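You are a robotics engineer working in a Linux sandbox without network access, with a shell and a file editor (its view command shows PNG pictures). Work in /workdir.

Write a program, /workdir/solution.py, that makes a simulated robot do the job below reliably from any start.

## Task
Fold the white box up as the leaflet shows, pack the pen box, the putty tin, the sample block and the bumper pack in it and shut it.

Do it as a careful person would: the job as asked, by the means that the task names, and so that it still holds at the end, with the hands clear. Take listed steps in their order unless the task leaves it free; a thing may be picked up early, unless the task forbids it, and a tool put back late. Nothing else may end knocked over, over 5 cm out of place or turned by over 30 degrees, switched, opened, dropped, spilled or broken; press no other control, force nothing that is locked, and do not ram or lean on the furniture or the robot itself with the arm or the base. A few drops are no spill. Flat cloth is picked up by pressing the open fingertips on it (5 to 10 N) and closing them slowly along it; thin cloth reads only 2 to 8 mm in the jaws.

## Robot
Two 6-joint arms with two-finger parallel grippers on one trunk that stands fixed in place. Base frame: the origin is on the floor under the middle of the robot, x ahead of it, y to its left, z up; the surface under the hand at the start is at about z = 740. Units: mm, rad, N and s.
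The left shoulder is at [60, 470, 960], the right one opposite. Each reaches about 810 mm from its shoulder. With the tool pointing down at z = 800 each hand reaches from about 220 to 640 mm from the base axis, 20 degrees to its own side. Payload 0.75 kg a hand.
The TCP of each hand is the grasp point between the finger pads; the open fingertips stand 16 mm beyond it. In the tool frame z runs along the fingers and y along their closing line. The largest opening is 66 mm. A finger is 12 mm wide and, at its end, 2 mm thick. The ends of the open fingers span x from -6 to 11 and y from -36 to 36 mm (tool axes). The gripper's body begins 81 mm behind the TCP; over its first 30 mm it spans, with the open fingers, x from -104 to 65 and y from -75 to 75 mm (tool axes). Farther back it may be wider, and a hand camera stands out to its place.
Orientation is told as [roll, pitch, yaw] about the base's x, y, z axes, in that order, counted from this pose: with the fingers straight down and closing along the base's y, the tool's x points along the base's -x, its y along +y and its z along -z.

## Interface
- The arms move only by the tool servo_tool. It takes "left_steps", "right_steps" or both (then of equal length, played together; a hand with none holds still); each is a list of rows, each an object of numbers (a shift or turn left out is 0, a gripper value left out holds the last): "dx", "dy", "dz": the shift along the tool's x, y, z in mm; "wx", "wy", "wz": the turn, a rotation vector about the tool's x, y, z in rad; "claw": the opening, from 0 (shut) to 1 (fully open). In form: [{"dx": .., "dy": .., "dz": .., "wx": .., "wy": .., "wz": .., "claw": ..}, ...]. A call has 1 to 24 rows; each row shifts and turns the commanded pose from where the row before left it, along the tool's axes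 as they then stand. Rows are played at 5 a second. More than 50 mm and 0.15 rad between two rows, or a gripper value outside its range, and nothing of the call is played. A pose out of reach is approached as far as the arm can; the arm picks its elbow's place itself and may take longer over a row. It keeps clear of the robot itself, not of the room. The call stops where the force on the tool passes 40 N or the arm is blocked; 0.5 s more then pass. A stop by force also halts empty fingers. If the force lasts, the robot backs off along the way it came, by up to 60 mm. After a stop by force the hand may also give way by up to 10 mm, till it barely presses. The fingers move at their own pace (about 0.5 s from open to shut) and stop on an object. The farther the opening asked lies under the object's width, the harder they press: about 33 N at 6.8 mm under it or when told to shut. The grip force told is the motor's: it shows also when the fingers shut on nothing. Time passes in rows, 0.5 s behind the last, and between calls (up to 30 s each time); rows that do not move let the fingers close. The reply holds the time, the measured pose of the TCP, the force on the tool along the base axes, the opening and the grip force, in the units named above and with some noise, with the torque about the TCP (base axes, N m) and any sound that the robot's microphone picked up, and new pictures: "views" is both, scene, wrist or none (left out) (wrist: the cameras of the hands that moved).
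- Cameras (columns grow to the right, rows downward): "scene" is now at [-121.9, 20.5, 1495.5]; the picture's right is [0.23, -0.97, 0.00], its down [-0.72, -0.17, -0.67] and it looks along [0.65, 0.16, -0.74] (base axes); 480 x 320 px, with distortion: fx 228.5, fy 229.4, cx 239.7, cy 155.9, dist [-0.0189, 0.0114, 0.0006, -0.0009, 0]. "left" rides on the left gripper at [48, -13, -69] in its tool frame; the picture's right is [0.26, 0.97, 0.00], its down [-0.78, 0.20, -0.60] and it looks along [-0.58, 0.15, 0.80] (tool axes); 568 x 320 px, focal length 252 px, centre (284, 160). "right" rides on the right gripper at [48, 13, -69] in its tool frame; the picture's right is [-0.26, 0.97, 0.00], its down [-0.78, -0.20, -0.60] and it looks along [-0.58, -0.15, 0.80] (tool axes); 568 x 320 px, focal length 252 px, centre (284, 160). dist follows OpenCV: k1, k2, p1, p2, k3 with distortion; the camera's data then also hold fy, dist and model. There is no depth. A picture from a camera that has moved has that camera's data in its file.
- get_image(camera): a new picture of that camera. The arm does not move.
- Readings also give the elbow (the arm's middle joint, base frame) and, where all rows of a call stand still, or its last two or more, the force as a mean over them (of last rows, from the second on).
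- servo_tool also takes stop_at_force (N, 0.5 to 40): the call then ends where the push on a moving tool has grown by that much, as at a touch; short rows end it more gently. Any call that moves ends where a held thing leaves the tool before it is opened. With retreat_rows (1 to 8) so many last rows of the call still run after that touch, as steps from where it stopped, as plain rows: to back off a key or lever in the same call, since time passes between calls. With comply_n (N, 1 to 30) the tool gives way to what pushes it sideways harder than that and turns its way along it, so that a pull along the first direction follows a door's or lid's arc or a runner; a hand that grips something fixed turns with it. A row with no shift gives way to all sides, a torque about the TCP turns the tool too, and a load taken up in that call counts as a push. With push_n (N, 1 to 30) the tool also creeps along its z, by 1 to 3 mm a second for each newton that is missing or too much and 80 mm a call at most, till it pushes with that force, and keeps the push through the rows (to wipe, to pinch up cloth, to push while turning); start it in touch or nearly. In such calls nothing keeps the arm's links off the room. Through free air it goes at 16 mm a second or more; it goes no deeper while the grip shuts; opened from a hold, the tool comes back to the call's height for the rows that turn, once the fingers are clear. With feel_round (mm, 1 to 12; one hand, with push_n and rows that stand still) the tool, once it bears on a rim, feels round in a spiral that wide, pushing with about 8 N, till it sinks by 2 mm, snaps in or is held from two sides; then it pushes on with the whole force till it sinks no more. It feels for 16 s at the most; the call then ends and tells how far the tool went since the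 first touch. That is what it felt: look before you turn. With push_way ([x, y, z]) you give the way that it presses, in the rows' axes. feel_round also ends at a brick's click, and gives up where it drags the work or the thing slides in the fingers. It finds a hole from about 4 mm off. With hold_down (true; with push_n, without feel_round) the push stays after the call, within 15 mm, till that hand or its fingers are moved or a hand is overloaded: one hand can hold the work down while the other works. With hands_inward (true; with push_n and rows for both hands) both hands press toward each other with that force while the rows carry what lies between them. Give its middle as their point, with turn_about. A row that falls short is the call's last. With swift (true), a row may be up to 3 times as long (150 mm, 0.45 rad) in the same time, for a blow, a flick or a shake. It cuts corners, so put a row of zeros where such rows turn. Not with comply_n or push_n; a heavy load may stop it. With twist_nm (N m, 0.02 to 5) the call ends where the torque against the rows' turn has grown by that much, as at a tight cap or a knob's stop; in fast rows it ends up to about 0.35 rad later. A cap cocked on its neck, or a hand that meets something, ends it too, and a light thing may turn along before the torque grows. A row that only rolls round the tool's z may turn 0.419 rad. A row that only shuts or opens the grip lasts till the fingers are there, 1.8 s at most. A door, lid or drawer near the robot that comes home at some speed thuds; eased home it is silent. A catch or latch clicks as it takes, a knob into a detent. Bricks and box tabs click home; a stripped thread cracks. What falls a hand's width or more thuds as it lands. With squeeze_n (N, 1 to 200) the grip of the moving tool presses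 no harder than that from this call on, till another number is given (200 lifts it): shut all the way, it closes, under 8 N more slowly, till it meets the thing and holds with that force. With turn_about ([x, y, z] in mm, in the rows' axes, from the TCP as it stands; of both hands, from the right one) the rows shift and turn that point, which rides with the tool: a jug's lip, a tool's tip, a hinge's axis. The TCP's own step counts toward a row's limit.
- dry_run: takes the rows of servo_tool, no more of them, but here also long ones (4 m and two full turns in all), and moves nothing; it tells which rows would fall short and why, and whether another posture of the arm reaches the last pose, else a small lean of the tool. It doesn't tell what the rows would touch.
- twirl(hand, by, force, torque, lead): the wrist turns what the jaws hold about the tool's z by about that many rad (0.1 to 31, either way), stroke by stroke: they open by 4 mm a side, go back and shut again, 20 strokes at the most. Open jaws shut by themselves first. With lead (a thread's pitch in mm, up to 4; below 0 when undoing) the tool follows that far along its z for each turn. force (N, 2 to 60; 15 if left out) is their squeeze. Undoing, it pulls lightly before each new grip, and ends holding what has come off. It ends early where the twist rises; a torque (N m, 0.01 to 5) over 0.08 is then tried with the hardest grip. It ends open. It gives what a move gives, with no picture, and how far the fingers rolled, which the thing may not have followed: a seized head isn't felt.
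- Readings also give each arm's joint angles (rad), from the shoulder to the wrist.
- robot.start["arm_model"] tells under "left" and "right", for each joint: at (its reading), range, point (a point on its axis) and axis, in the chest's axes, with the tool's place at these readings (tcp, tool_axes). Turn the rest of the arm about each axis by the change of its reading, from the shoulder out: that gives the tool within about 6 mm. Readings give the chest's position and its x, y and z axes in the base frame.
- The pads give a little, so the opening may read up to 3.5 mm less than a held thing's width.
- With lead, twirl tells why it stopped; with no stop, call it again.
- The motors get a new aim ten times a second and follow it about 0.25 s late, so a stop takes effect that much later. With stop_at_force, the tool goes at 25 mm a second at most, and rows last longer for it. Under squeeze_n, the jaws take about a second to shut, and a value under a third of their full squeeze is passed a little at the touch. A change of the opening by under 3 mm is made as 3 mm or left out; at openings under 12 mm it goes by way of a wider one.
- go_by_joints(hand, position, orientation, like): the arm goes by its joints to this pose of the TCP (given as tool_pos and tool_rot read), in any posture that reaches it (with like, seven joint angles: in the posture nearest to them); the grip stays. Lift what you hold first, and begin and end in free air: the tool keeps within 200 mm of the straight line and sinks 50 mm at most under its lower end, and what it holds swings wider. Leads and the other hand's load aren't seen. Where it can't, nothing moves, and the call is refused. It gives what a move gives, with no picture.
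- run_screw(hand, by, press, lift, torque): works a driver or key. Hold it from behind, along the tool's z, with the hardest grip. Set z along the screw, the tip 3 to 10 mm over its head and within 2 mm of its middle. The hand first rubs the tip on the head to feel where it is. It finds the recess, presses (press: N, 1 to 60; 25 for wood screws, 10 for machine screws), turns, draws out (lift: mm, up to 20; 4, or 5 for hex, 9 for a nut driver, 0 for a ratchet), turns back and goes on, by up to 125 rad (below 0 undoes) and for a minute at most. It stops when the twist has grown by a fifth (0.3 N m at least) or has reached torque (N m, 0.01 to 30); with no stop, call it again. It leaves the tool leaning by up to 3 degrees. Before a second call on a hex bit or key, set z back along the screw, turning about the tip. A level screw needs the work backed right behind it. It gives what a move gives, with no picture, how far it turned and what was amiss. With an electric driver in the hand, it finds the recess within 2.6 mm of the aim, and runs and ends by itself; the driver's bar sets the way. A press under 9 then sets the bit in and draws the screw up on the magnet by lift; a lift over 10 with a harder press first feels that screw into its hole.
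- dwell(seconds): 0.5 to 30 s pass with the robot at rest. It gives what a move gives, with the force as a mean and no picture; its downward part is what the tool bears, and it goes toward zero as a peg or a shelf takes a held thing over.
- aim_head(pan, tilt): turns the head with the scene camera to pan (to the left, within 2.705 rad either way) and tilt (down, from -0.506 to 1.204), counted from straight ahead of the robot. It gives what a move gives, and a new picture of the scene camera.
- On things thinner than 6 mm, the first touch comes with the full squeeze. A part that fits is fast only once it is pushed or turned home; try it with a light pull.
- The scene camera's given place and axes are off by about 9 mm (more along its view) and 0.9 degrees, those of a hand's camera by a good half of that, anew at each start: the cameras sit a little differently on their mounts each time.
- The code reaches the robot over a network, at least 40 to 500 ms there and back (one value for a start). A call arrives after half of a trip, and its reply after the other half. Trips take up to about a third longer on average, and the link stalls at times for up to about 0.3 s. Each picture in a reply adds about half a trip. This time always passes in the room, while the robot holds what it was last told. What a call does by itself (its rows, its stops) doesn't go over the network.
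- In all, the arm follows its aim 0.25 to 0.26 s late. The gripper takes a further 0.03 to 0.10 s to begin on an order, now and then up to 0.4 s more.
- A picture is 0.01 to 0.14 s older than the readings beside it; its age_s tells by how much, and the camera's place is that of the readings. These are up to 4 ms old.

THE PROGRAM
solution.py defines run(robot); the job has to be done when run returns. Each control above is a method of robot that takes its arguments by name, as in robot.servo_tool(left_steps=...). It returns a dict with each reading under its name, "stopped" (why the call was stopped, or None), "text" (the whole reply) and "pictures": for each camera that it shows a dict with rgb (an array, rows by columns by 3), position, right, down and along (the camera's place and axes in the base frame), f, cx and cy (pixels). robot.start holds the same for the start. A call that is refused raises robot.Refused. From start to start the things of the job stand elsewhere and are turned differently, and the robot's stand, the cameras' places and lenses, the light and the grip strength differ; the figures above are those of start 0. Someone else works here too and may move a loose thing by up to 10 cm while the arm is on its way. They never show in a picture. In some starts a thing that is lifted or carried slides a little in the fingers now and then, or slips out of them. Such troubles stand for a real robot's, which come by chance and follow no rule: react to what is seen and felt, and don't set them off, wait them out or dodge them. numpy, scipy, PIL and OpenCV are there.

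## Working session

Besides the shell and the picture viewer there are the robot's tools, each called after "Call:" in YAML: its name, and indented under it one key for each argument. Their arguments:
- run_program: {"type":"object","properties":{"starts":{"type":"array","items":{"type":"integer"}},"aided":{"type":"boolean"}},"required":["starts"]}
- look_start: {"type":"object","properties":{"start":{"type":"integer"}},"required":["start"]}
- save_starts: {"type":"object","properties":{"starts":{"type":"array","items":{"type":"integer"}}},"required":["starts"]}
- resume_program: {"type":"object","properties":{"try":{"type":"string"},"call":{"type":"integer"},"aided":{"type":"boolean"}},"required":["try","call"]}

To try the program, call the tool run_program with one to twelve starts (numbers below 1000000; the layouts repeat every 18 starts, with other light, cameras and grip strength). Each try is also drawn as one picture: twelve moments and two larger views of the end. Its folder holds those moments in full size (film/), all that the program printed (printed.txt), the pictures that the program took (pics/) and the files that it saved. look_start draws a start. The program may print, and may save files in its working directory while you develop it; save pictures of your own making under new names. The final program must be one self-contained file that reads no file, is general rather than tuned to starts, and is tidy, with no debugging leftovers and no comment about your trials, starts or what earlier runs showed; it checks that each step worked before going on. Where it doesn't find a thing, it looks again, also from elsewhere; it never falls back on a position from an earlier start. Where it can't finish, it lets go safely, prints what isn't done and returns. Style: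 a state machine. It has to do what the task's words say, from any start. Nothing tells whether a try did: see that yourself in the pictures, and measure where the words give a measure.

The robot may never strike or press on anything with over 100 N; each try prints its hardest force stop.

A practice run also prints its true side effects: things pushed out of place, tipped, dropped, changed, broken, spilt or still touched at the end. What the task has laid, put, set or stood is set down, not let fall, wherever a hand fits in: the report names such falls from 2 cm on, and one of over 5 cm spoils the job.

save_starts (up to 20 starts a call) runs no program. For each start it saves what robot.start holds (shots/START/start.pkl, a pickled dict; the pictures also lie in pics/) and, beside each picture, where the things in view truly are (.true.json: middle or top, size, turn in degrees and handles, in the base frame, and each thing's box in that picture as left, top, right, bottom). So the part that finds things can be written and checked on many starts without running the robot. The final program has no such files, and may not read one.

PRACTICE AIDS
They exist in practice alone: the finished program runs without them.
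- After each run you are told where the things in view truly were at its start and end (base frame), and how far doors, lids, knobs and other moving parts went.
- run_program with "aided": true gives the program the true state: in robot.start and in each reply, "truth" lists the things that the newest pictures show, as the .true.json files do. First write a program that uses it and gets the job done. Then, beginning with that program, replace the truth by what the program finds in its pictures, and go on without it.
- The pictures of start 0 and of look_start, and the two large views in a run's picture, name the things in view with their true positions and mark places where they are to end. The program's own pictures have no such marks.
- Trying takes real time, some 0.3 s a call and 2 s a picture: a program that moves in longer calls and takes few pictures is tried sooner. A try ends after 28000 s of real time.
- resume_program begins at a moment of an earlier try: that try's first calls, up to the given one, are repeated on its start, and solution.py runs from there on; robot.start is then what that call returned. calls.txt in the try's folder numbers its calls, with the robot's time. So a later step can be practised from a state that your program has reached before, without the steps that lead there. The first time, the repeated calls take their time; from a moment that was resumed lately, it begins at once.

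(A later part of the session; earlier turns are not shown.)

```bash
cd /workdir; cat src/50_planning.py src/60_job.py src/65_folds.py
```

```text
# ---------------------------------------------------------------- keeping clear

HAND_BALLS = np.array([(0, y, -93, 21) for y in (-58, -30, 0, 30, 58)] + [
    (0, 0, -130, 34), (0, 0, -170, 34), (0, 0, -200, 40), (-83, 0, -114, 31), (-48, 0, -120, 20), (52, 0, -74, 20)],
    float)
FINGER_BALLS = np.array([(3.8, 1, 11, 4), (3, 4, 2, 6.5), (2, 7, -10, 11), (1, 11, -28, 16), (0, 12, -55, 20)])
FINGERS = 2 * len(FINGER_BALLS)
DECK_FRONT, DECK_TOP = 165.0, 840.0


def arm_balls(arm, q, opening):
    """Balls that cover an arm and its load, fingers first: their middles and radii."""
    elbow, wrist, tool = links(arm.name, q)
    finger = FINGER_BALLS + (0, opening / 2, 0, 0)
    balls = np.vstack([finger, finger * (1, -1, 1, 1), HAND_BALLS] + ([arm.load.balls()] if arm.load else []))
    return np.vstack([tool(balls[:, :3]), np.linspace(wrist, elbow, 7)[1:]]), np.r_[balls[:, 3], [38.0] * 6]


class Obstacles:
    """What an arm must keep off: table, deck, leaflet, the other arm, the box and the things."""

    def __init__(self, arm, opening, other, box, leaflet, things):
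        self.arm, self.opening, self.leaflet, self.things = arm, opening, leaflet, things
        self.other = arm_balls(other, other.q, other.jaws)
        self.frames = box.frames() if box else {}

    def gaps(self, q, opening=None, folded=None):
        """Each ball's distance from the table, from the box and the things, and from all the rest."""
        middles, radii = arm_balls(self.arm, q, self.opening if opening is None else opening)
        rest = (norm(middles[:, None] - self.other[0], axis=2) - self.other[1]).min(1)
        rest = np.minimum(rest, np.maximum(middles[:, 0] - DECK_FRONT, middles[:, 2] - DECK_TOP))
        if self.leaflet:
            local = self.leaflet.back(middles)
            beside = np.maximum(abs(local[:, 1]) - 200, local[:, 2] - 280)
            rest = np.minimum(rest, np.maximum(0.2 * local[:, 2] - local[:, 0], beside))
        work = np.full(len(radii), 1e3)
        for name, placing in (folded.frames() if folded else self.frames).items():
            local = placing.back(middles)
            work = np.minimum(work, np.hypot(local[:, 2], np.minimum(inside_by(PANELS[name][3], local), 0)))
        for thing in self.things:
            work = np.minimum(work, thing.distance(middles))
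        return middles[:, 2] - TABLE - radii, work - radii, rest - radii

    def room(self, q):
        table, work, rest = self.gaps(q)
        return min(table.min() - 20, work.min(), rest.min())

    def ease(self, keys, least=0.0):
        """How well the arm can pass through these keys: 1 with room to spare, under 0 not at all."""
        worst, before = 1.0 if keys else -9.0, None
        for key in keys:
            q = posture(self.arm.name, key.pose)
            if not in_range(q) or (before is not None and abs(q - before).max() > 1.5):
                return -9.0
            table, work, rest = self.gaps(q, key.opening, key.box)
            worst = min(worst, (q[2] - 0.4) / 0.35, (q[4] - 0.12) / 0.25, (2.97 - abs(q[5])) / 0.3,
                        table[FINGERS:].min() / 20, (work[FINGERS:].min() + 3) / 15, rest.min() / 25)
            before = q
            if worst < least:
                break
        return worst

    def easiest(self, stroke, choices, least=0.0):
        """Of a stroke's options, the first that is easy, else the easiest; with its ease."""
        best = (least, None)
        for option in itertools.product(*choices):
            ease = self.ease(stroke(*option), best[0])
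            if ease > best[0] + 0.02:
                best = (ease, option)
            if ease >= 1:
                break
        return best

    def route(self, goal, start=None):
        """A clear joint path to a posture: direct if it can be, else by way of one or two others."""
        arm = self.arm
        start = arm.q if start is None else start
        ends = [(forward(arm.name, q).p, self.room(q)) for q in (start, goal)]

        def leg(a, b):
            path = arm.swing(b, a)
            for q in np.linspace(a, b, 2 * len(path) + 1)[1:]:
                place = forward(arm.name, q).p
                if self.room(q) < min([18.0] + [room - 1 + 0.15 * norm(place - p) for p, room in ends]):
                    return None
            return path

        direct = leg(start, goal)
        if direct:
            return direct
        chance = np.random.default_rng(0)
        outs, ins = [], []
        for attempt in range(300):
            scatter = min(1.0, attempt / 60)
            part = (0, 1, 0.5)[attempt % 3] if attempt < 18 else chance.uniform()
            via = (start + part * (goal - start) + scatter * chance.normal(size=6) * (0.3, 0.2, 0.3, 0.4, 0.3, 0.4)
                   - vec(0, 0.08 + 0.07 * (attempt // 3 % 6), 0, 0, 0, 0))
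            if not in_range(via):
                continue
            out, into = leg(start, via), leg(via, goal)
            if out and into:
                return out + into
            for other, rest in (ins if out else outs if into else [])[-4:]:
                link = leg(via, other) if out else leg(other, via)
                if link:
                    return out + link + rest if out else rest + link + into
            if out or into:
                (outs if out else ins).append((via, out or into))
        raise Trouble(f"no clear way for the {arm.name} arm")


def survey_postures(arm, box, obstacles):
    """Postures from which the hand's camera sees the flat blank so that its pictures tell the arm's errors."""
    chance = np.random.default_rng(1)
    points, along = box.pose()(EDGE_POINT[EDGE_FREE > 9]), EDGE_ALONG[EDGE_FREE > 9] @ box.pose().R.T
    mount, known, chosen = camera_mount(arm.name), np.eye(14), []

    def camera(q, errors):
        return forward(arm.name, q + arm.offsets(q, errors)) @ mount @ nudge(errors[8:])

    def information(q):
        eye = camera(q, np.zeros(14))
        local = eye.back(points)
        u, v = (local[:, :2] / np.maximum(local[:, 2:], 1)).T
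        seen = (abs(u) < 1.0) & (abs(v) < 0.55) & ((v < -0.25) | (abs(u) < 0.25))
        if seen.sum() < 50:
            return np.zeros((14, 14))
        normals = unit(np.cross(local[seen], along[seen] @ eye.R))
        J = np.hstack([normals, np.cross(local[seen], normals)]) * 250 / norm(local[seen], axis=1)[:, None]
        steps = [eye.inverse() @ camera(q, errors) for errors in np.diag(ARM_ERRORS)]
        K = np.array([np.r_[step.p, step.R[2, 1], step.R[0, 2], step.R[1, 0]] for step in steps]).T
        doubt = np.linalg.inv(0.3 * J.T @ J + 1e-6 * np.eye(6)) + np.diag([0.3] * 3 + [4e-6] * 3)
        return K.T @ np.linalg.solve(doubt, K)

    for roll in (0, 52, 97, 137, 23, -52, -97, -137):
        candidates = []
        for _ in range(1500):
            place = box.pose()(chance.uniform((-170, -260, 65), (140, 380, 170)))
            R = leaning(arm.name, place, *chance.uniform((-17, -34, roll - 17), (46, 34, roll + 17)))
            q = posture(arm.name, Pose(place, R))
            if in_range(q) and q[4] > 0.35 and abs(q[3]) < 1.3 and q[2] > 0.5 and obstacles.room(q) > 30:
                candidates.append((q, information(q)))
                if len(candidates) == 50:
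                    break
        if candidates:
            q, gained = max(candidates, key=lambda c: np.linalg.slogdet(known + c[1])[1])
            known = known + gained
            chosen.append(q)
    return chosen


def viewpoint(arm, spot, obstacles, distance, avoid=()):
    """The nearest posture from which the hand's camera looks down on a spot, past the other arm."""
    mount, ray, found = camera_mount(arm.name), unit(vec(0, -0.17, 1)), []
    middles, radii = obstacles.other
    for out, sideways, roll in itertools.product((-20, -8, 4, 16), (-20, 0, 20), range(-135, 136, 45)):
        R = leaning(arm.name, spot, out, sideways, roll)
        way = R @ mount.R @ ray
        q = posture(arm.name, Pose(spot - distance * way - R @ mount.p, R))
        if way[2] < -0.7 and in_range(q) and q[2] > 0.5 and q[4] > 0.3:
            nearest = spot - way * np.clip((spot - middles) @ way, 0, distance)[:, None]
            sight = (norm(middles - nearest, axis=1) - radii).min()
            alike = sum(max(0.0, 1.5 - norm(q - other)) for other in avoid)
            found.append((norm((q - arm.q) * (2, 2, 1, 0.5, 0.5, 0.4)) + max(0.0, 70 - sight) / 25 + 3 * alike, q))
    for _, q in sorted(found, key=lambda pair: pair[0]):
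        if obstacles.room(q) > 25:
            return q
    if distance > 380:
        raise Trouble(f"the {arm.name} hand has no place to look from")
    return viewpoint(arm, spot, obstacles, distance + 50, avoid)


# ---------------------------------------------------------------- the workplace

class Job:
    """The robot, what it knows of the table, and the moves that all steps share."""

    def __init__(self, robot):
        self.rig = Rig(robot)
        self.arms = list(self.rig.arms.values())
        self.head_errors = np.zeros(6)
        self.box = self.leaflet = self.station = None
        self.things = {}

    def hands(self):
        """The arm at the box's front and the arm at its lid."""
        return self.arms[::-self.box.side]

    def other(self, arm):
        return self.arms[arm is self.arms[0]]

    def obstacles(self, arm, opening=JAW):
        return Obstacles(arm, opening, self.other(arm), self.box, self.leaflet, list(self.things.values()))

    def view(self, arm=None):
        name = arm.name if arm else "scene"
        return View(self.rig.call("get_image", camera=name)["pictures"][name], arm, self.head_errors)

    def travel(self, arm, q, opening=JAW):
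        """Go to a posture through free air."""
        self.release(arm)
        for _ in range(3):
            self.rig.play(arm, [(via, SLACK, opening) for via in self.obstacles(arm, opening).route(q) + [q]])
            if norm(arm.lag()) < 7 and norm(rotvec(arm.pose().R.T @ arm.aim().R)) < rad(2):
                return
            self.rig.anchor(arm, arm.read_pose())
        raise Trouble(f"the {arm.name} hand doesn't get to where it is sent")

    def rest(self, arm):
        self.travel(arm, posture(arm.name, REST[arm.name]))

    def best(self, arm, stroke, *choices):
        _, option = self.obstacles(arm).easiest(stroke, choices)
        require(option, f"the {arm.name} hand has no room")
        return option

    def plan(self, arm, stroke, *choices):
        return list(stroke(*self.best(arm, stroke, *choices)))

    def approach(self, arm, key, way=25 * UP):
        self.travel(arm, posture(arm.name, key.pose.shifted(way)), key.opening)
        self.rig.follow(arm, key.but(push=SLACK))

    def leave(self, arm, by=45 * UP):
        arm.holding = None
        self.rig.follow(arm, arm.key(push=SLACK), arm.key().shifted(by), step=12)

    def release(self, arm):
        if arm.holding:
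            self.leave(arm, 75 * UP)

    def look(self, *creases, arm=None, at=(0, 0, 20)):
        """Measure where the box is and how far these creases are folded. An arm that is given goes to look."""
        if arm:
            self.release(arm)
            self.travel(arm, viewpoint(arm, self.box.pose()(at), self.obstacles(arm), 270))
        self.box = track([self.view(each) for each in [None] + self.arms], self.box, creases)
        return self.box.angles


REST = {hand: Pose((300, 480 * side, 1000), DOWNWARD) for hand, side in SIDE.items()}


def require(condition, complaint):
    if not condition:
        raise Trouble(complaint)


# ---------------------------------------------------------------- strokes on the card

LEANS = (20, -20, 28, -28, 10, -10, 36, -36, 43, -43)
UPRIGHT_FIRST = (0, 10, -10) + LEANS[:4] + LEANS[6:]
FLIPS = (1, -1)
OUTER, BOTH, INNER = 1, 0, -1
WALL, SPAN, GRIP = 49.5, 183.0, 18.0    # a wall's height, the base's width, how deep the jaws take a panel
SIDES = ("near side", "far side")
FRONT_EARS = ("near front ear", "far front ear")
BACK_EARS = ("near back ear", "far back ear")
WINGS = ("near wing", "far wing")


class Across:
    """Keys with the jaws across a crease. The tool leans along the crease; flip tells which finger is the outer."""

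    def __init__(self, crease, along, lean, flip):
        self.crease, self.along, self.flip = crease, along, flip
        self.upright = frame(vec(0, np.sin(rad(lean)), -np.cos(rad(lean))), vec(-flip, 0, 0))

    def key(self, finger, spot, tilt, opening=JAW, standing=False, **more):
        """A fingertip at a spot of the crease's cross-section, with the hand tilted outward."""
        R = self.crease.R @ rot_y(-rad(tilt)) @ self.upright
        side = finger * self.flip
        tip = low_corner(R, opening, side) if standing else fingertip(opening, side)
        return tip_at(self.crease((spot[0], self.along, spot[1])), R, tip, opening, **more)


def section(*panels, off=0.0):
    """In a crease's cross-section, the end of a row of panels, each given by its bend and its width."""
    angle, spot = 0.0, np.zeros(2)
    for bend, width in panels:
        angle += rad(bend)
        spot = spot + width * vec(-np.cos(angle), np.sin(angle))
    return spot + off * vec(np.sin(angle), np.cos(angle))


def under(edge, tilt, depth):
    """Where the outer fingertip is when an edge lies so far up its pad, or as far up as the table allows."""
    way = vec(np.sin(rad(tilt + 5)), -np.cos(rad(tilt + 5)))
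    return edge + way * np.clip((edge[1] - 1.5) / -way[1], 0, depth)


def hold(job, arm, spot, swings=(20, 35, 0, -20), leans=(38, 30, 20, 45, 10)):
    """Press the base to the table with both fingertips."""
    if arm.holding != spot:
        point = job.box.pose()((*spot, 1.5))

        def stroke(swing, lean):
            R = leaning(arm.name, point, lean, swing=swing)
            return [tip_at(point + height * UP, R, low_corner(R), JAW) for height in (0, 60)]

        job.approach(arm, job.plan(arm, stroke, swings, leans)[0], 60 * UP)
        job.rig.follow(arm, arm.key(push=-20 * UP))
        arm.holding = spot
    job.rig.press(arm, 27)


def grip_wall(job, arm, name, along, leans, depth=17):
    """Take a standing wall between the jaws from above. Returns the key of the grip."""
    angle = job.box.angles[name]

    def stroke(lean, flip):
        key = Across(job.box.crease(name), along, lean, flip).key(BOTH, section((angle, WALL - depth)), 90 - angle, 30)
        return [key, key.drawn(45)]

    key, above = job.plan(arm, stroke, leans, FLIPS)
    job.approach(arm, key, above.pose.p - key.pose.p)
    pinch(job, arm, name)
    return key


def pinch(job, arm, name):
    job.rig.grip(arm, 0.0)
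    require(1.0 < arm.opening() < 9.0, f"the {name} is not in the jaws")


def prying(across, width, box):
    """The keys that press a fingertip into a flat panel's edge, lift it by friction, and let it go again."""
    def key(angle, gap=0, force=(0, 0, 0)):
        return across.key(OUTER, section((angle, width + gap), off=-1.2), 8, standing=True, box=box,
                          push=across.crease.R @ rot_y(rad(angle)) @ force)

    return [key(0, 8), *(key(angle, force=(7, 0, 0.7)) for angle in (0, 2, 6, 12, 18, 24, 30, 36)), key(24, 20)]


def pry(job, arm, keys):
    """Bend a crease so far that its panel stays a little off the table. It has to be quick, since the tip creeps."""
    rig, inward = job.rig, unit(keys[1].push * (1, 1, 0))
    job.approach(arm, keys[0].shifted(UP), 18 * UP)
    rig.follow(arm, keys[0].but(push=-6 * UP))
    edge = keys[1].shifted((arm.pose().p - keys[0].pose.p) * UP)
    rig.follow(arm, edge.but(push=9 * inward - 6 * UP), edge.but(push=7 * inward - 8 * UP))
    rig.follow(arm, *(key.shifted(arm.pose().p - keys[1].pose.p) for key in keys[1:]), step=30)


def fold_ear(job, arm, name, peak):
    """Sweep an ear round its crease with the shut fingers."""
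    pivot, now = PANELS[name][1], job.box.angles[name]
    way = np.sign(peak - now)
    spot = vec(np.sign(pivot[0]) * 120, np.sign(pivot[1]) * 130, -9 * way)
    frames = [job.box.folded({name: angle}).frames()[name] for angle in np.linspace(now - 22 * way, peak, 12)]
    rise = 45 * np.sign(pivot[0]) * frames[0].R[:, 0]

    def stroke(slant):
        R = leaning(arm.name, frames[0](spot), *slant)
        return [tip_at(placing(spot), R, opening=0.0, push=way * placing.R[:, 2]) for placing in frames]

    slants = sorted(itertools.product((-10, 0, 10, 20, 30), (0, -15, 15)),
                    key=lambda slant: stroke(slant)[0].pose.R[:, 2] @ rise)
    keys = job.plan(arm, stroke, slants)
    job.approach(arm, keys[0], rise)
    job.rig.follow(arm, *keys[1:], step=14)
    job.rig.wait(5)
    job.rig.follow(arm, *(key.but(push=SLACK) for key in [*keys[-3:-8:-2], keys[-7].shifted(rise)]), step=16)


def twist(job, arm, name, peak):
    """Take a wing or the flap between the jaws while the lid stands off the table, and turn it round its crease."""
    crease, s = job.box.crease(name), np.sign(PANELS[name][1][0])

    def stroke(flip, slant):
        keys = []
        for angle in np.linspace(job.box.angles[name], peak, 8):
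            across = rad(np.interp(angle, (0, 90), (slant, 25)) if s else 90 - slant)
            panel = crease @ Pose(R=rot_y(rad(angle)))
            R = panel.R @ frame(vec(np.sin(across), (s or 1) * np.cos(across), 0), flip * UP)
            keys.append(tip_at(panel((-27 if s else -23, -s * 53, 0)), R, opening=0.0))
        return keys

    keys = job.plan(arm, stroke, FLIPS, (25, 15, 8) if s else UPRIGHT_FIRST)
    job.approach(arm, keys[0].but(opening=40), -45 * keys[0].pose.R[:, 2])
    pinch(job, arm, name)
    job.rig.follow(arm, *keys[1:], step=18)
    job.rig.wait(2)
    job.rig.follow(arm, *keys[-2:-5:-1], step=18)
    job.rig.grip(arm, 14)
    job.rig.follow(arm, arm.key().drawn(45), step=25)
    job.box.angles[name] = 0.55 * peak


def press_over(job, arm, name, peak):
    """Stand one finger on the lid, with the lid on the table, and draw a wing down toward it with the other."""
    s, angles = np.sign(PANELS[name][1][0]), job.box.angles
    wide = -40 * np.cos(rad(angles[name])) - 12
    spans = [(vec(wide, 4), vec(wide + JAW, 4), down) for down in (0, 0.33, 0.66)] + [(vec(-21, 0), vec(45, 0), 1)]
    spans += [(section((angle, 28), off=-1.5) - (0, 1.5), vec(45, 0), 1) for angle in np.linspace(70, peak, 8)]

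    def stroke(lean, flip):
        keys = []
        for outer, inner, down in spans:
            box = job.box.folded({crease: angles[crease] * (1 - down) for crease in ("back", "lid")})
            tilt = -deg(np.arctan2(outer[1] - inner[1], inner[0] - outer[0]))
            key = Across(box.crease(name), -25 * s, lean * s, flip).key(
                INNER, inner + (2, 1.5), tilt, min(norm(outer - inner), JAW), standing=True, box=box)
            keys.append(key.but(opening=key.opening - 2) if tilt else key)
        return keys

    keys = job.plan(arm, stroke, (25, 35, 42), FLIPS)
    job.approach(arm, keys[0], -55 * keys[0].pose.R[:, 2])
    job.rig.follow(arm, *keys[1:4], keys[3].but(push=-18 * UP), step=12)
    for key in keys[4:]:
        job.rig.follow(arm, key.but(push=7 * job.box.crease(name).R[:, 0] - 18 * UP), step=12)
    job.rig.wait(5)
    job.rig.follow(arm, keys[-2].but(push=-10 * UP), *keys[-3:5:-1], keys[5].but(push=SLACK), step=20)
    job.leave(arm, 75 * UP)
    job.box.angles.update({name: 88, "back": 2, "lid": 2})


def sweep_lid(job, arm, back, lid):
    """Get a tilted finger under the lid's end and raise it till back wall and lid stand at these angles."""
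    crease, start = job.box.crease("back"), job.box.angles
    end = "flap" if start["flap"] < 20 else "lid"

    def stroke(lean, flip):
        keys = []
        for part in np.linspace(0, 1, 9) ** 1.3:
            box = job.box.folded({name: start[name] + part * (angle - start[name])
                                  for name, angle in (("back", back), ("lid", lid))})
            edge = crease.back(box.frames()[end]((0, PANELS[end][3][:, 1].max() + 1, -1.5)))[::2]
            tilt = np.interp(box.angles["back"] + box.angles["lid"], (30, 100), (43, 6))
            keys.append(Across(crease, 0, lean, flip).key(OUTER, under(edge, tilt, 18), tilt, box=box))
        return [keys[0].shifted((-30 if end == "flap" else -55) * crease.R[:, 0])] + keys

    keys = job.plan(arm, stroke, UPRIGHT_FIRST, FLIPS)
    job.approach(arm, keys[0])
    job.rig.work(arm, *keys[1:], most=2.5)
    job.rig.wait(6)
    away = keys[5].shifted(-30 * crease.R[:, 0])
    job.rig.follow(arm, keys[8].but(push=SLACK), *keys[7:4:-1], away, away.shifted(70 * UP), step=16)
    job.box.angles.update(back=0.4 * back, lid=0.4 * lid)
```

```bash
cd /workdir; cat src/70_states.py
```

```text
# ---------------------------------------------------------------- states: folding

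FRONT_HOLD, BACK_HOLD = (0, -38), (-5, 62)


def hold_front(job):
    hold(job, job.hands()[0], FRONT_HOLD, (45, 35), (30,))


def pinning(box, along, tilt, lean, flip):
    """The keys that set the shut fingers on the flat far side."""
    key = Across(box.crease("far side"), -along, lean, flip).key(BOTH, (-18, 1.5), tilt, 0.0, standing=True, box=box)
    return [key, key.shifted(50 * UP)]


def tipping(box, station, along, tilt, lean, flip):
    """The keys that pry the blank up about the far crease, scoop up its near edge and grip it,
    and turn the near side up while they take the box to its station."""
    def far_crease(box):
        return Across(box.crease("near side") @ Pose((SPAN, 0, 0)), along, lean, flip)

    across, width, lift = far_crease(box), SPAN + WALL, 44.0
    yield from prying(across, width, box)
    yield across.key(OUTER, (-width - 14, 1.5), tilt, box=box)
    for angle, tilt in np.linspace((4, tilt), (lift, 40), 6):
        yield across.key(OUTER, under(section((angle, width), off=-1.5), tilt, GRIP), tilt, box=box)
    yield across.key(BOTH, section((lift, width - GRIP)), 42, 0.0, box=box)
    for part, base, side in ((0.3, 32, 30), (0.6, 20, 58), (0.85, 9, 80), (1, 2, 94), (1, 0.7, 108), (1, 0.7, 123),
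                             (1, 0.7, 75)):
        moved = box.moved(box.place + part * (station - box.place))
        yield far_crease(moved).key(BOTH, section((base, SPAN), (side, WALL - GRIP)), 90 - base - side, 0.0, box=moved)


PINNING = (0, -10), LEANS[2:], FLIPS
TIPPING = (36, 28), UPRIGHT_FIRST[:-2], FLIPS


def first_place(box):
    """A place near the blank's, and turned as it is, at which both hands can work on it."""
    x, _, yaw = box.place
    return vec(np.clip(x, np.interp(abs(deg(yaw)), (5, 18), (442, 415)), 470), np.clip(2.5 * deg(yaw), -35, 30), yaw)


def bring_blank(job):
    """Drag the flat blank with the fingertips to where it can be lifted."""
    rig, (_, arm) = job.rig, job.hands()
    for _ in range(5):
        shift = first_place(job.box) - job.box.place
        if abs(shift[0]) < 10 and abs(shift[1]) < 25:
            return raise_near_side

        def stroke(y, lean):
            point = job.box.pose()((0, y, 1.5))
            R = leaning(arm.name, point, lean)
            return [tip_at(point + by, R, low_corner(R), JAW) for by in (SLACK, shift)]

        start, end = job.plan(arm, stroke, (60, 120, 190), (10, 20, 30))
        job.approach(arm, start)
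        rig.follow(arm, start.but(push=-12 * UP))
        rig.follow(arm, start.but(push=6 * unit(shift) - 14 * UP), end, step=6)
        rig.follow(arm, Key(arm.pose(), push=SLACK))
        job.leave(arm)
        job.box = job.box.moved(job.box.place + shift)
        job.rest(arm)
        job.find_blank()
    raise Trouble("the blank doesn't slide")


def raise_near_side(job):
    """With the far side pinned, pry the blank up and grip its near side; turn that up and set the box in place."""
    rig, best = job.rig, (0.0, None, None)
    for pin, along in itertools.product(job.hands(), (0, 30, -30, 60, -60)):
        pinned = functools.partial(pinning, job.box, along)
        tipped = functools.partial(tipping, job.box, job.station, along)
        ease, _ = job.obstacles(pin).easiest(pinned, PINNING)
        if ease > best[0] + 0.1:
            ease = min(ease, job.obstacles(job.other(pin)).easiest(tipped, TIPPING, best[0])[0])
        if ease > best[0] + 0.1:
            best = (ease, pin, along)
    _, pin, along = best
    require(pin, "there is no room to lift the blank")
    arm = job.other(pin)
    job.approach(pin, job.plan(pin, functools.partial(pinning, job.box, along), *PINNING)[0])
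    rig.follow(pin, pin.key(push=-20 * UP))
    rig.press(pin, 23)
    pin.holding = "far side"
    job.look(arm=arm, at=(-80, along, 0))
    keys = job.plan(arm, functools.partial(tipping, job.box, job.station, along), *TIPPING)
    pry(job, arm, keys[:10])
    keys = keys[10:]
    rig.follow(arm, keys[0].shifted(20 * UP), keys[0], step=12)
    rig.follow(arm, keys[1])
    rig.follow(arm, *keys[2:7], step=10)
    rig.follow(arm, keys[7], step=5, squeeze_n=200)
    pinch(job, arm, "near side")
    rig.wait(2)
    job.box.angles.update({"base": 44, "far side": 44})
    job.rest(pin)
    rig.follow(arm, *keys[8:-1], step=12)
    rig.wait(7)
    rig.follow(arm, keys[-4], keys[-1], step=14)
    rig.grip(arm, 30)
    rig.follow(arm, arm.key().drawn(50), step=25)
    job.box = job.box.moved(job.station).folded({"base": 0, "near side": 68, "far side": 20})
    angles = job.look(*SIDES, arm=arm)
    job.rest(arm)
    require(angles["near side"] > 50, "the near side doesn't stand")
    return raise_far_side


def raise_far_side(job):
    """Hook a finger behind the far side, which now stands a little off the table, and fold it well over."""
    rig, (arm, holder) = job.rig, job.hands()
    hold(job, holder, BACK_HOLD)
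    start = job.look("far side", arm=arm, at=(70, -60, 10))["far side"]
    crease = job.box.crease("far side")

    def stroke(tilt, lean, flip):
        across = Across(crease, 35, lean, flip)
        keys = []
        for angle in np.linspace(start, 119, 10):
            tip = under(section((angle, WALL), off=-1.5), min(tilt, 85 - angle), 17)
            push = crease.R @ rot_y(rad(angle)) @ (3 * max(np.cos(rad(angle)), 0), 0, 3.5)
            keys.append(across.key(OUTER, tip, min(tilt, 105 - angle), standing=True, push=push))
        return [keys[0].shifted(-14 * crease.R[:, 0])] + keys

    keys = job.plan(arm, stroke, (15, 8, 0), (-28, -36, -43), FLIPS)
    job.approach(arm, keys[0])
    rig.follow(arm, *keys[1:])
    rig.wait(7)
    away = keys[-6].shifted(crease.R @ (-8, 0, 35))
    rig.follow(arm, *(key.but(push=SLACK) for key in (keys[-3], keys[-6], away)), step=12)
    job.box.angles["far side"] = 68
    angles = job.look(*SIDES, arm=arm, at=(0, -100, 20))
    require(angles["far side"] > 50, "the far side doesn't stand")
    return fold_front_ears


def fold_front_ears(job):
    arm, holder = job.hands()
    hold(job, holder, BACK_HOLD)
    for name in FRONT_EARS:
        if job.box.angles[name] < 55:
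            fold_ear(job, arm, name, 125)
            job.box.angles[name] = 72
    angles = job.look(*SIDES, *FRONT_EARS, arm=arm, at=(0, -90, 20))
    require(all(angles[name] > 55 for name in FRONT_EARS), "a front ear is not folded in")
    return crease_rim


def crease_rim(job):
    """Lift the blank so that a finger gets under its front end; then grip the rim and bend its crease."""
    rig, (arm, helper) = job.rig, job.hands()

    def stroke(lean, flip):
        across = Across(job.box.crease("front"), 0, lean, flip)
        keys = [across.key(OUTER, (u, -1.2), 45, standing=True) for u in (-121, -91)]
        keys += [across.key(OUTER, section((front, 49.1), (8, beyond), off=off), 45)
                 for front, beyond, off in ((15, 37, -6), (25, 20, -6), (32, 1.5, -2))]
        keys.append(across.key(BOTH, section((32, 49.1), (8, 1.5)), 45, 0.0))
        return keys + [across.key(BOTH, section((front, 49.1), (rim, 1.5)), 85 - front - rim, 0.0) for front, rim in (
            (26, 30), (20, 50), (14, 70), (10, 90), (8, 105), (8, 114), (12, 85), (18, 60))]

    job.rest(arm)
    gripped = grip_wall(job, helper, "near side", -30, LEANS, 16)
    rig.follow(helper, helper.key().shifted(42 * UP))
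    option = job.best(arm, stroke, UPRIGHT_FIRST, FLIPS)
    keys = stroke(*option)
    job.approach(arm, keys[0].shifted(3 * UP))
    rig.follow(arm, keys[1].shifted(3 * UP), keys[1].but(push=-10 * UP))
    rig.follow(helper, gripped.but(opening=None).shifted(15 * UP))
    rig.grip(helper, 30)
    rig.follow(helper, helper.key().drawn(45), step=12)
    job.look()
    hold(job, helper, BACK_HOLD)
    job.look()
    keys = stroke(*option)
    rig.follow(arm, arm.key(push=1.5 * (job.box.crease("front").R[:, 0] + UP)).shifted(8 * UP), *keys[2:5], step=10)
    rig.work(arm, keys[4], most=8)
    rig.follow(arm, keys[5], step=4.5, squeeze_n=200)
    pinch(job, arm, "rim")
    rig.work(arm, *keys[6:12], most=4)
    rig.wait(7)
    rig.work(arm, *keys[12:], most=2)
    rig.follow(arm, arm.key(opening=20, push=SLACK), arm.key(), arm.key(), arm.key().drawn(65), step=25)
    job.box.angles.update(front=15, rim=63)
    angles = job.look(*SIDES, "front", "rim", "inner", arm=arm, at=(0, -110, 20))
    require(angles["rim"] + angles["inner"] > 40, "the rim is not creased")
    return roll_front


def roll_front(job):
    """Stand the front wall up against the ears, push the sides upright, and roll the inner wall over the ears."""
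    rig, (arm, helper) = job.rig, job.hands()

    def clamping(lean, flip):
        across = Across(job.box.crease("near side"), 60, lean, flip)
        return [across.key(INNER, (28, 1.5), -8, opening, standing=True) for opening in (JAW, 26)]

    def raising(flip):
        crease, keys = job.box.crease("front"), []
        start = job.box.angles["front"]
        for angle in [start - 3] + [angle for angle in (25, 40, 55, 68, 78, 85, 89) if angle > min(start, 50)]:
            tilt = np.interp(angle, (40, 90), (35, -6))
            across = Across(crease, 30, np.interp(tilt, (-6, 10, 35), (-22, -10, -8)), flip)
            keys.append(across.key(OUTER, under(section((angle, 50), off=-1.5), tilt, 12), tilt))
        beside = keys[0].shifted(-22 * crease.R[:, 0])
        return [beside.shifted(crease.R @ (-10, 0, 38)), beside] + keys + [across.key(OUTER, (-2, 9), -6)]

    def poking(points):
        return lambda *slant: [tip_at(point, leaning(helper.name, points[0], *slant), opening=0.0) for point in points]

    astride, clamped = job.plan(helper, clamping, (-36, -28, -43, -20), FLIPS)
    job.approach(helper, astride, 60 * UP)
    rig.follow(helper, astride.but(push=-22 * UP), squeeze_n=200)
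    rig.press(helper, 27)
    job.look()
    flip, = job.best(arm, raising, FLIPS)
    keys, crease = raising(flip), job.box.crease("front")
    job.approach(arm, keys[0], 35 * UP)
    rig.follow(arm, keys[1], step=20)
    rig.work(arm, *keys[2:-5], most=6)
    rig.follow(helper, clamped.but(push=helper.push - 2 * UP), step=3)
    rig.press(helper, 28)
    rig.work(arm, *keys[-5:-1], most=6)
    rig.follow(arm, keys[-1], keys[-1].but(push=arm.push * (1, 1, 0) - 22 * UP))
    rig.follow(arm, arm.key(opening=56, push=crease.R[:, 0] - 24 * UP), *[arm.key()] * 3, squeeze_n=10)
    rig.press(arm, 27)
    rig.follow(helper, helper.key(push=-4 * UP), astride.shifted(2 * UP).but(push=SLACK), step=3)
    job.leave(helper, 65 * UP)
    job.box.angles.update({"near side": 88, "near front ear": 90, "far front ear": 105, "front": 90, "rim": 55})
    job.look()

    for name, along in ("far side", -60), ("near side", 60):
        keys = job.plan(helper, poking([job.box.crease(name)((u, along, 36)) for u in (-42, -28, -20, -14, -9, -5, -5)]),
                        (20, 30, 10, 40), (0, 15, -15, 30, -30), (0, 45, -45, 90))
        job.approach(helper, keys[0], 30 * UP)
        rig.work(helper, *keys[1:], most=4)
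        rig.wait(3)
        rig.follow(helper, keys[2].but(push=SLACK), keys[2].shifted(35 * UP), step=5)
        job.box.angles.update({name: 88, "far front ear": 90})

    roof = [job.box.folded({"rim": min(bend, 95), "inner": max(bend - 95, 0)}).frames()["inner"]((60, -182.3, -4))
            for bend in (48, 65, 85, 105, 125, 140, 152, 162)]
    keys = job.plan(helper, poking(roof), (45, 50, 40), (-20, -10, -30, 0), (-60, -45, -80, 0, 100, 130))
    job.approach(helper, keys[0], 20 * UP)
    rig.work(helper, *keys[1:], most=7)

    def closing(opening):
        across = Across(job.box.crease("front"), 30, -22, flip)
        return across.key(INNER, (opening - 1.5, 1.5), -np.interp(opening, (10, 64), (0, 6)), opening, standing=True)

    off = job.box.pose().R @ ((arm.aim().p - closing(64).pose.p) @ job.box.pose().R * (1, 0, 1))
    for openings in ((58, 52, 46, 40), (34, 28, 24, 20)):
        with contextlib.suppress(Slipped):    # the wall may snap ahead of the finger
            rig.follow(arm, *(closing(gap).shifted(off).but(push=-18 * UP) for gap in openings), squeeze_n=200)
    job.leave(helper, crease.R @ (25, 0, 45))
    for opening in (16, 12.5, 6, 0):
        with contextlib.suppress(Slipped):
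            rig.follow(arm, closing(max(opening, 9.7)).shifted(off).but(opening=opening, push=-10 * UP))
    rig.wait(1)
    rolled = 6.5 < arm.opening() < 13
    rig.follow(arm, arm.key(opening=33, push=SLACK), arm.key(), arm.key())
    job.leave(arm, 60 * UP)
    require(rolled, "the inner wall is not rolled over the ears")
    job.box.angles.update(rim=80, inner=99)
    return lock_front


def lock_front(job):
    """Pinch the double wall and stroke it down, so that its tabs find their slots; press the rim till they click."""
    rig, (arm, helper) = job.rig, job.hands()
    job.look(*SIDES, arm=helper, at=(0, 0, 20))

    def pinching(lean, flip):
        return [Across(job.box.crease("front"), 0, lean, flip).key(BOTH, (3.3, 21), 0, 36)]

    def pressing(lean, flip):
        R = job.box.pose().R @ frame(vec(np.sin(rad(lean)), 0, -np.cos(rad(lean))), vec(flip, 0, 0))
        return [tip_at(job.box.pose()((0, -89, 56)), R, opening=0.0)]

    job.rest(helper)
    job.approach(arm, *job.plan(arm, pinching, (-10, -20, 0), FLIPS), 45 * UP)
    rig.grip(arm, 0.0, 14)
    rig.wait(1)
    with contextlib.suppress(Slipped):
        rig.follow(arm, arm.key(push=-16 * UP).shifted(-2 * UP))
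    rig.grip(arm, 30)
    job.leave(arm, 50 * UP)
    key, = job.plan(arm, pressing, (10, 20, 0), FLIPS)
    job.approach(arm, key, 15 * UP)
    rig.follow(arm, *(key.but(push=-force * UP).shifted(-4 * UP) for force in (6, 12, 18, 24)))
    rig.press(arm, 27)
    job.leave(arm, 40 * UP)
    job.box.angles.update(front=89.4, rim=87.4, inner=92)
    angles = job.look(*SIDES, arm=helper, at=(0, 0, 20))
    require(rig.clicks, "the tabs haven't clicked home")
    require(all(angles[name] > 82 for name in SIDES), "the front wall doesn't hold the sides")
    return fold_back_ears


def fold_back_ears(job):
    _, arm = job.hands()
    job.rest(arm)
    hold_front(job)
    job.look(arm=arm, at=(0, 110, 20))
    for name in BACK_EARS:
        if job.box.angles[name] < 86:
            fold_ear(job, arm, name, 162)
            job.box.angles[name] = 94
    angles = job.look(*BACK_EARS, arm=arm, at=(0, 110, 20))
    require(all(angles[name] > 86 for name in BACK_EARS), "a back ear is not folded in")
    return raise_back


def raise_back(job):
    """Pry the lid's end off the table, then swing lid and back wall up."""
    rig, (_, arm) = job.rig, job.hands()
    hold_front(job)
    angles = job.look("back", "lid", "flap", arm=arm, at=(0, 300, 10))
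    if angles["back"] + angles["lid"] < 4:
        pry(job, arm, job.plan(arm, lambda *option: prying(Across(job.box.crease("lid"), 0, *option), 223.2, job.box),
                               UPRIGHT_FIRST, FLIPS))
        job.box.angles.update(lid=5)
        angles = job.look("back", "lid", "flap", arm=arm, at=(0, 300, 10))
        require(angles["back"] + angles["lid"] > 2.5, "the lid doesn't come off the table")
    sweep_lid(job, arm, 62, 44)
    angles = job.look("back", "lid", "flap", *WINGS, arm=arm, at=(0, 200, 80))
    require(angles["back"] + angles["lid"] > 30, "the back wall doesn't come up")
    return crease_wings


def crease_wings(job):
    _, arm = job.hands()
    hold_front(job)
    for name, peak in ("near wing", 112), ("far wing", 112), ("flap", 112):
        if job.box.angles[name] < 35:
            twist(job, arm, name, peak)
            angles = job.look("back", "lid", name, arm=arm, at=(0, 200, 80))
            require(angles[name] > 35, f"the {name} is not creased")
    return fold_wings


def fold_wings(job):
    _, arm = job.hands()
    hold_front(job)
    for name in WINGS:
        if job.box.angles[name] < 84:
            press_over(job, arm, name, 160)
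            angles = job.look("back", "lid", name, arm=arm, at=(0, 220, 20))
            require(angles[name] > 84, f"the {name} doesn't stay folded in")
    if job.box.angles["back"] < 12:
        sweep_lid(job, arm, 65, 30)
        angles = job.look("back", "lid", "flap", arm=arm, at=(0, 200, 60))
        require(angles["back"] > 12, "the back wall doesn't come up")
    return pack


def on_outside(box, name, beyond, R, side=0):
    """The key that lays a fingertip, or both, on the outer face of the lid or the flap, so far beyond its crease."""
    face = box.frames()[name]
    spot = face(PANELS[name][1] + (0, beyond, -1.5))
    return tip_at(spot, R, low_corner(R, JAW, side, -face.R[:, 2]), JAW, box=box)


def stand_lid(job):
    """With the box held by its near side, push the back wall upright and bend the lid's crease."""
    rig, (holder, arm) = job.rig, job.hands()
    grip_wall(job, holder, "near side", -45, (45, 36), 18)
    angles = job.look("back", "lid", "flap", arm=arm, at=(0, 180, 60))
    R = job.box.pose().R @ frame(vec(0, -np.sin(rad(55)), -np.cos(rad(55))), vec(1, 0, 0))
    way = [(angles["back"] - 8, angles["lid"], 160), (50, 25, 160), (68, 34, 150), (78, 36, 110), (86, 38, 70), (90, 42, 55)]
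    way += [(75, 35, 55), (60, 25, 55), (40, 18, 55)]
    keys = [on_outside(job.box.folded({"back": back, "lid": lid}), "lid", beyond, R) for back, lid, beyond in way]
    job.approach(arm, keys[0], -30 * R[:, 2])
    rig.work(arm, *keys[1:6], most=3)
    rig.wait(7)
    rig.follow(arm, *(key.but(push=SLACK) for key in keys[6:]))
    rig.follow(arm, arm.key().drawn(30), step=20)
    rig.grip(holder, 20)
    rig.follow(holder, holder.key().drawn(70), step=25)
    job.box.angles.update(back=45, lid=18)
    angles = job.look("back", "lid", "flap", arm=holder, at=(0, 0, 30))
    require(angles["back"] > 28, "the lid doesn't stand up")
    return shut_lid


def shut_lid(job):
    """One hand swings the lid down with a finger on it and one on the back wall; the other tucks the flap in."""
    rig, (tucker, arm) = job.rig, job.hands()

    def on_rim(y, z, **more):
        R = job.box.pose().R @ frame(vec(0, np.sin(rad(35)), -np.cos(rad(35))), vec(-1, 0, 0))
        return tip_at(job.box.pose()((0, y, z)), R, low_corner(R), JAW, **more)

    def tucking(flip):
        """One fingertip is on the lid; the other is before the flap and reaches so far in under its crease."""
        keys = []
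        for lid, reach in [(job.box.angles["lid"] - 6, -30), (70, -28), *((70, reach) for reach in range(-18, 19, 6)),
                           (72, 18), (75, 16), (78, 14), (81, 12), (81, -4), (81, -24), (89.8, -24)]:
            crease = job.box.folded({"lid": lid}).crease("flap")
            R = crease.R @ frame(vec(23.5, 0, 37), vec(flip, 0, 0))
            keys.append(tip_at(crease((reach + 18.5, 0, 10.3)), R, opening=44))
        return keys

    def behind(back, lid, beyond, tilt):
        R = job.box.crease("back").R @ rot_y(-rad(tilt)) @ frame(-UP, vec(-1, 0, 0))
        return on_outside(job.box.folded({"back": back, "lid": lid}), "lid", beyond, R, INNER)

    def cornered(lid):
        below, bend = np.interp(lid, (50, 70), (16, 12)), rad(lid)
        beyond = np.sqrt(64 ** 2 - (below * np.sin(bend)) ** 2) - below * np.cos(bend) - 3 * np.tan(bend / 2) + 1
        return behind(90, lid, beyond, deg(np.arctan2(below + beyond * np.cos(bend), beyond * np.sin(bend))))

    job.approach(tucker, on_rim(-93, 50.5))
    rig.follow(tucker, tucker.key(push=-12 * UP))
    angles = job.box.angles
    job.approach(arm, behind(angles["back"] - 10, angles["lid"] - 5, 75, 52), 30 * job.box.pose().R[:, 1])
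    rig.work(arm, behind(75, 30, 70, 52), behind(86, 40, 60, 52), cornered(52), cornered(60), most=3)
    rig.follow(tucker, on_rim(-93, 54, push=SLACK), on_rim(-150, 80))
    rig.work(arm, cornered(65), cornered(69), most=3)
    job.box.angles.update(back=90, lid=64)
    job.look("lid", "flap")
    keys = job.plan(tucker, tucking, FLIPS)
    job.approach(tucker, keys[0], -20 * keys[0].pose.R[:, 2])
    rig.follow(tucker, keys[1], step=5)
    rig.work(tucker, *keys[2:-3], most=9)
    rig.follow(tucker, keys[-3].but(push=SLACK), keys[-2], step=5)
    job.box.angles.update(lid=81, flap=93)
    angles = job.look("back", "lid", "flap")
    require(angles["flap"] > 83, "the flap is not behind the front wall")
    rig.follow(tucker, keys[-1], step=5)
    rig.follow(arm, Key(arm.pose(), push=SLACK), Key(arm.pose()).drawn(50))
    rig.wait(8)
    job.leave(tucker)
    job.box.angles.update(lid=90, flap=90)
    return inspect


def inspect(job):
    """With the hands clear, see that the lid stays down."""
    for arm in job.arms:
        job.rest(arm)
    job.rig.wait(10)
    angles = job.look("lid", "flap", arm=job.hands()[0], at=(0, -70, 40))
    job.rest(job.hands()[0])
    require(angles["lid"] > 86, "the lid doesn't stay shut")
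    return None
```

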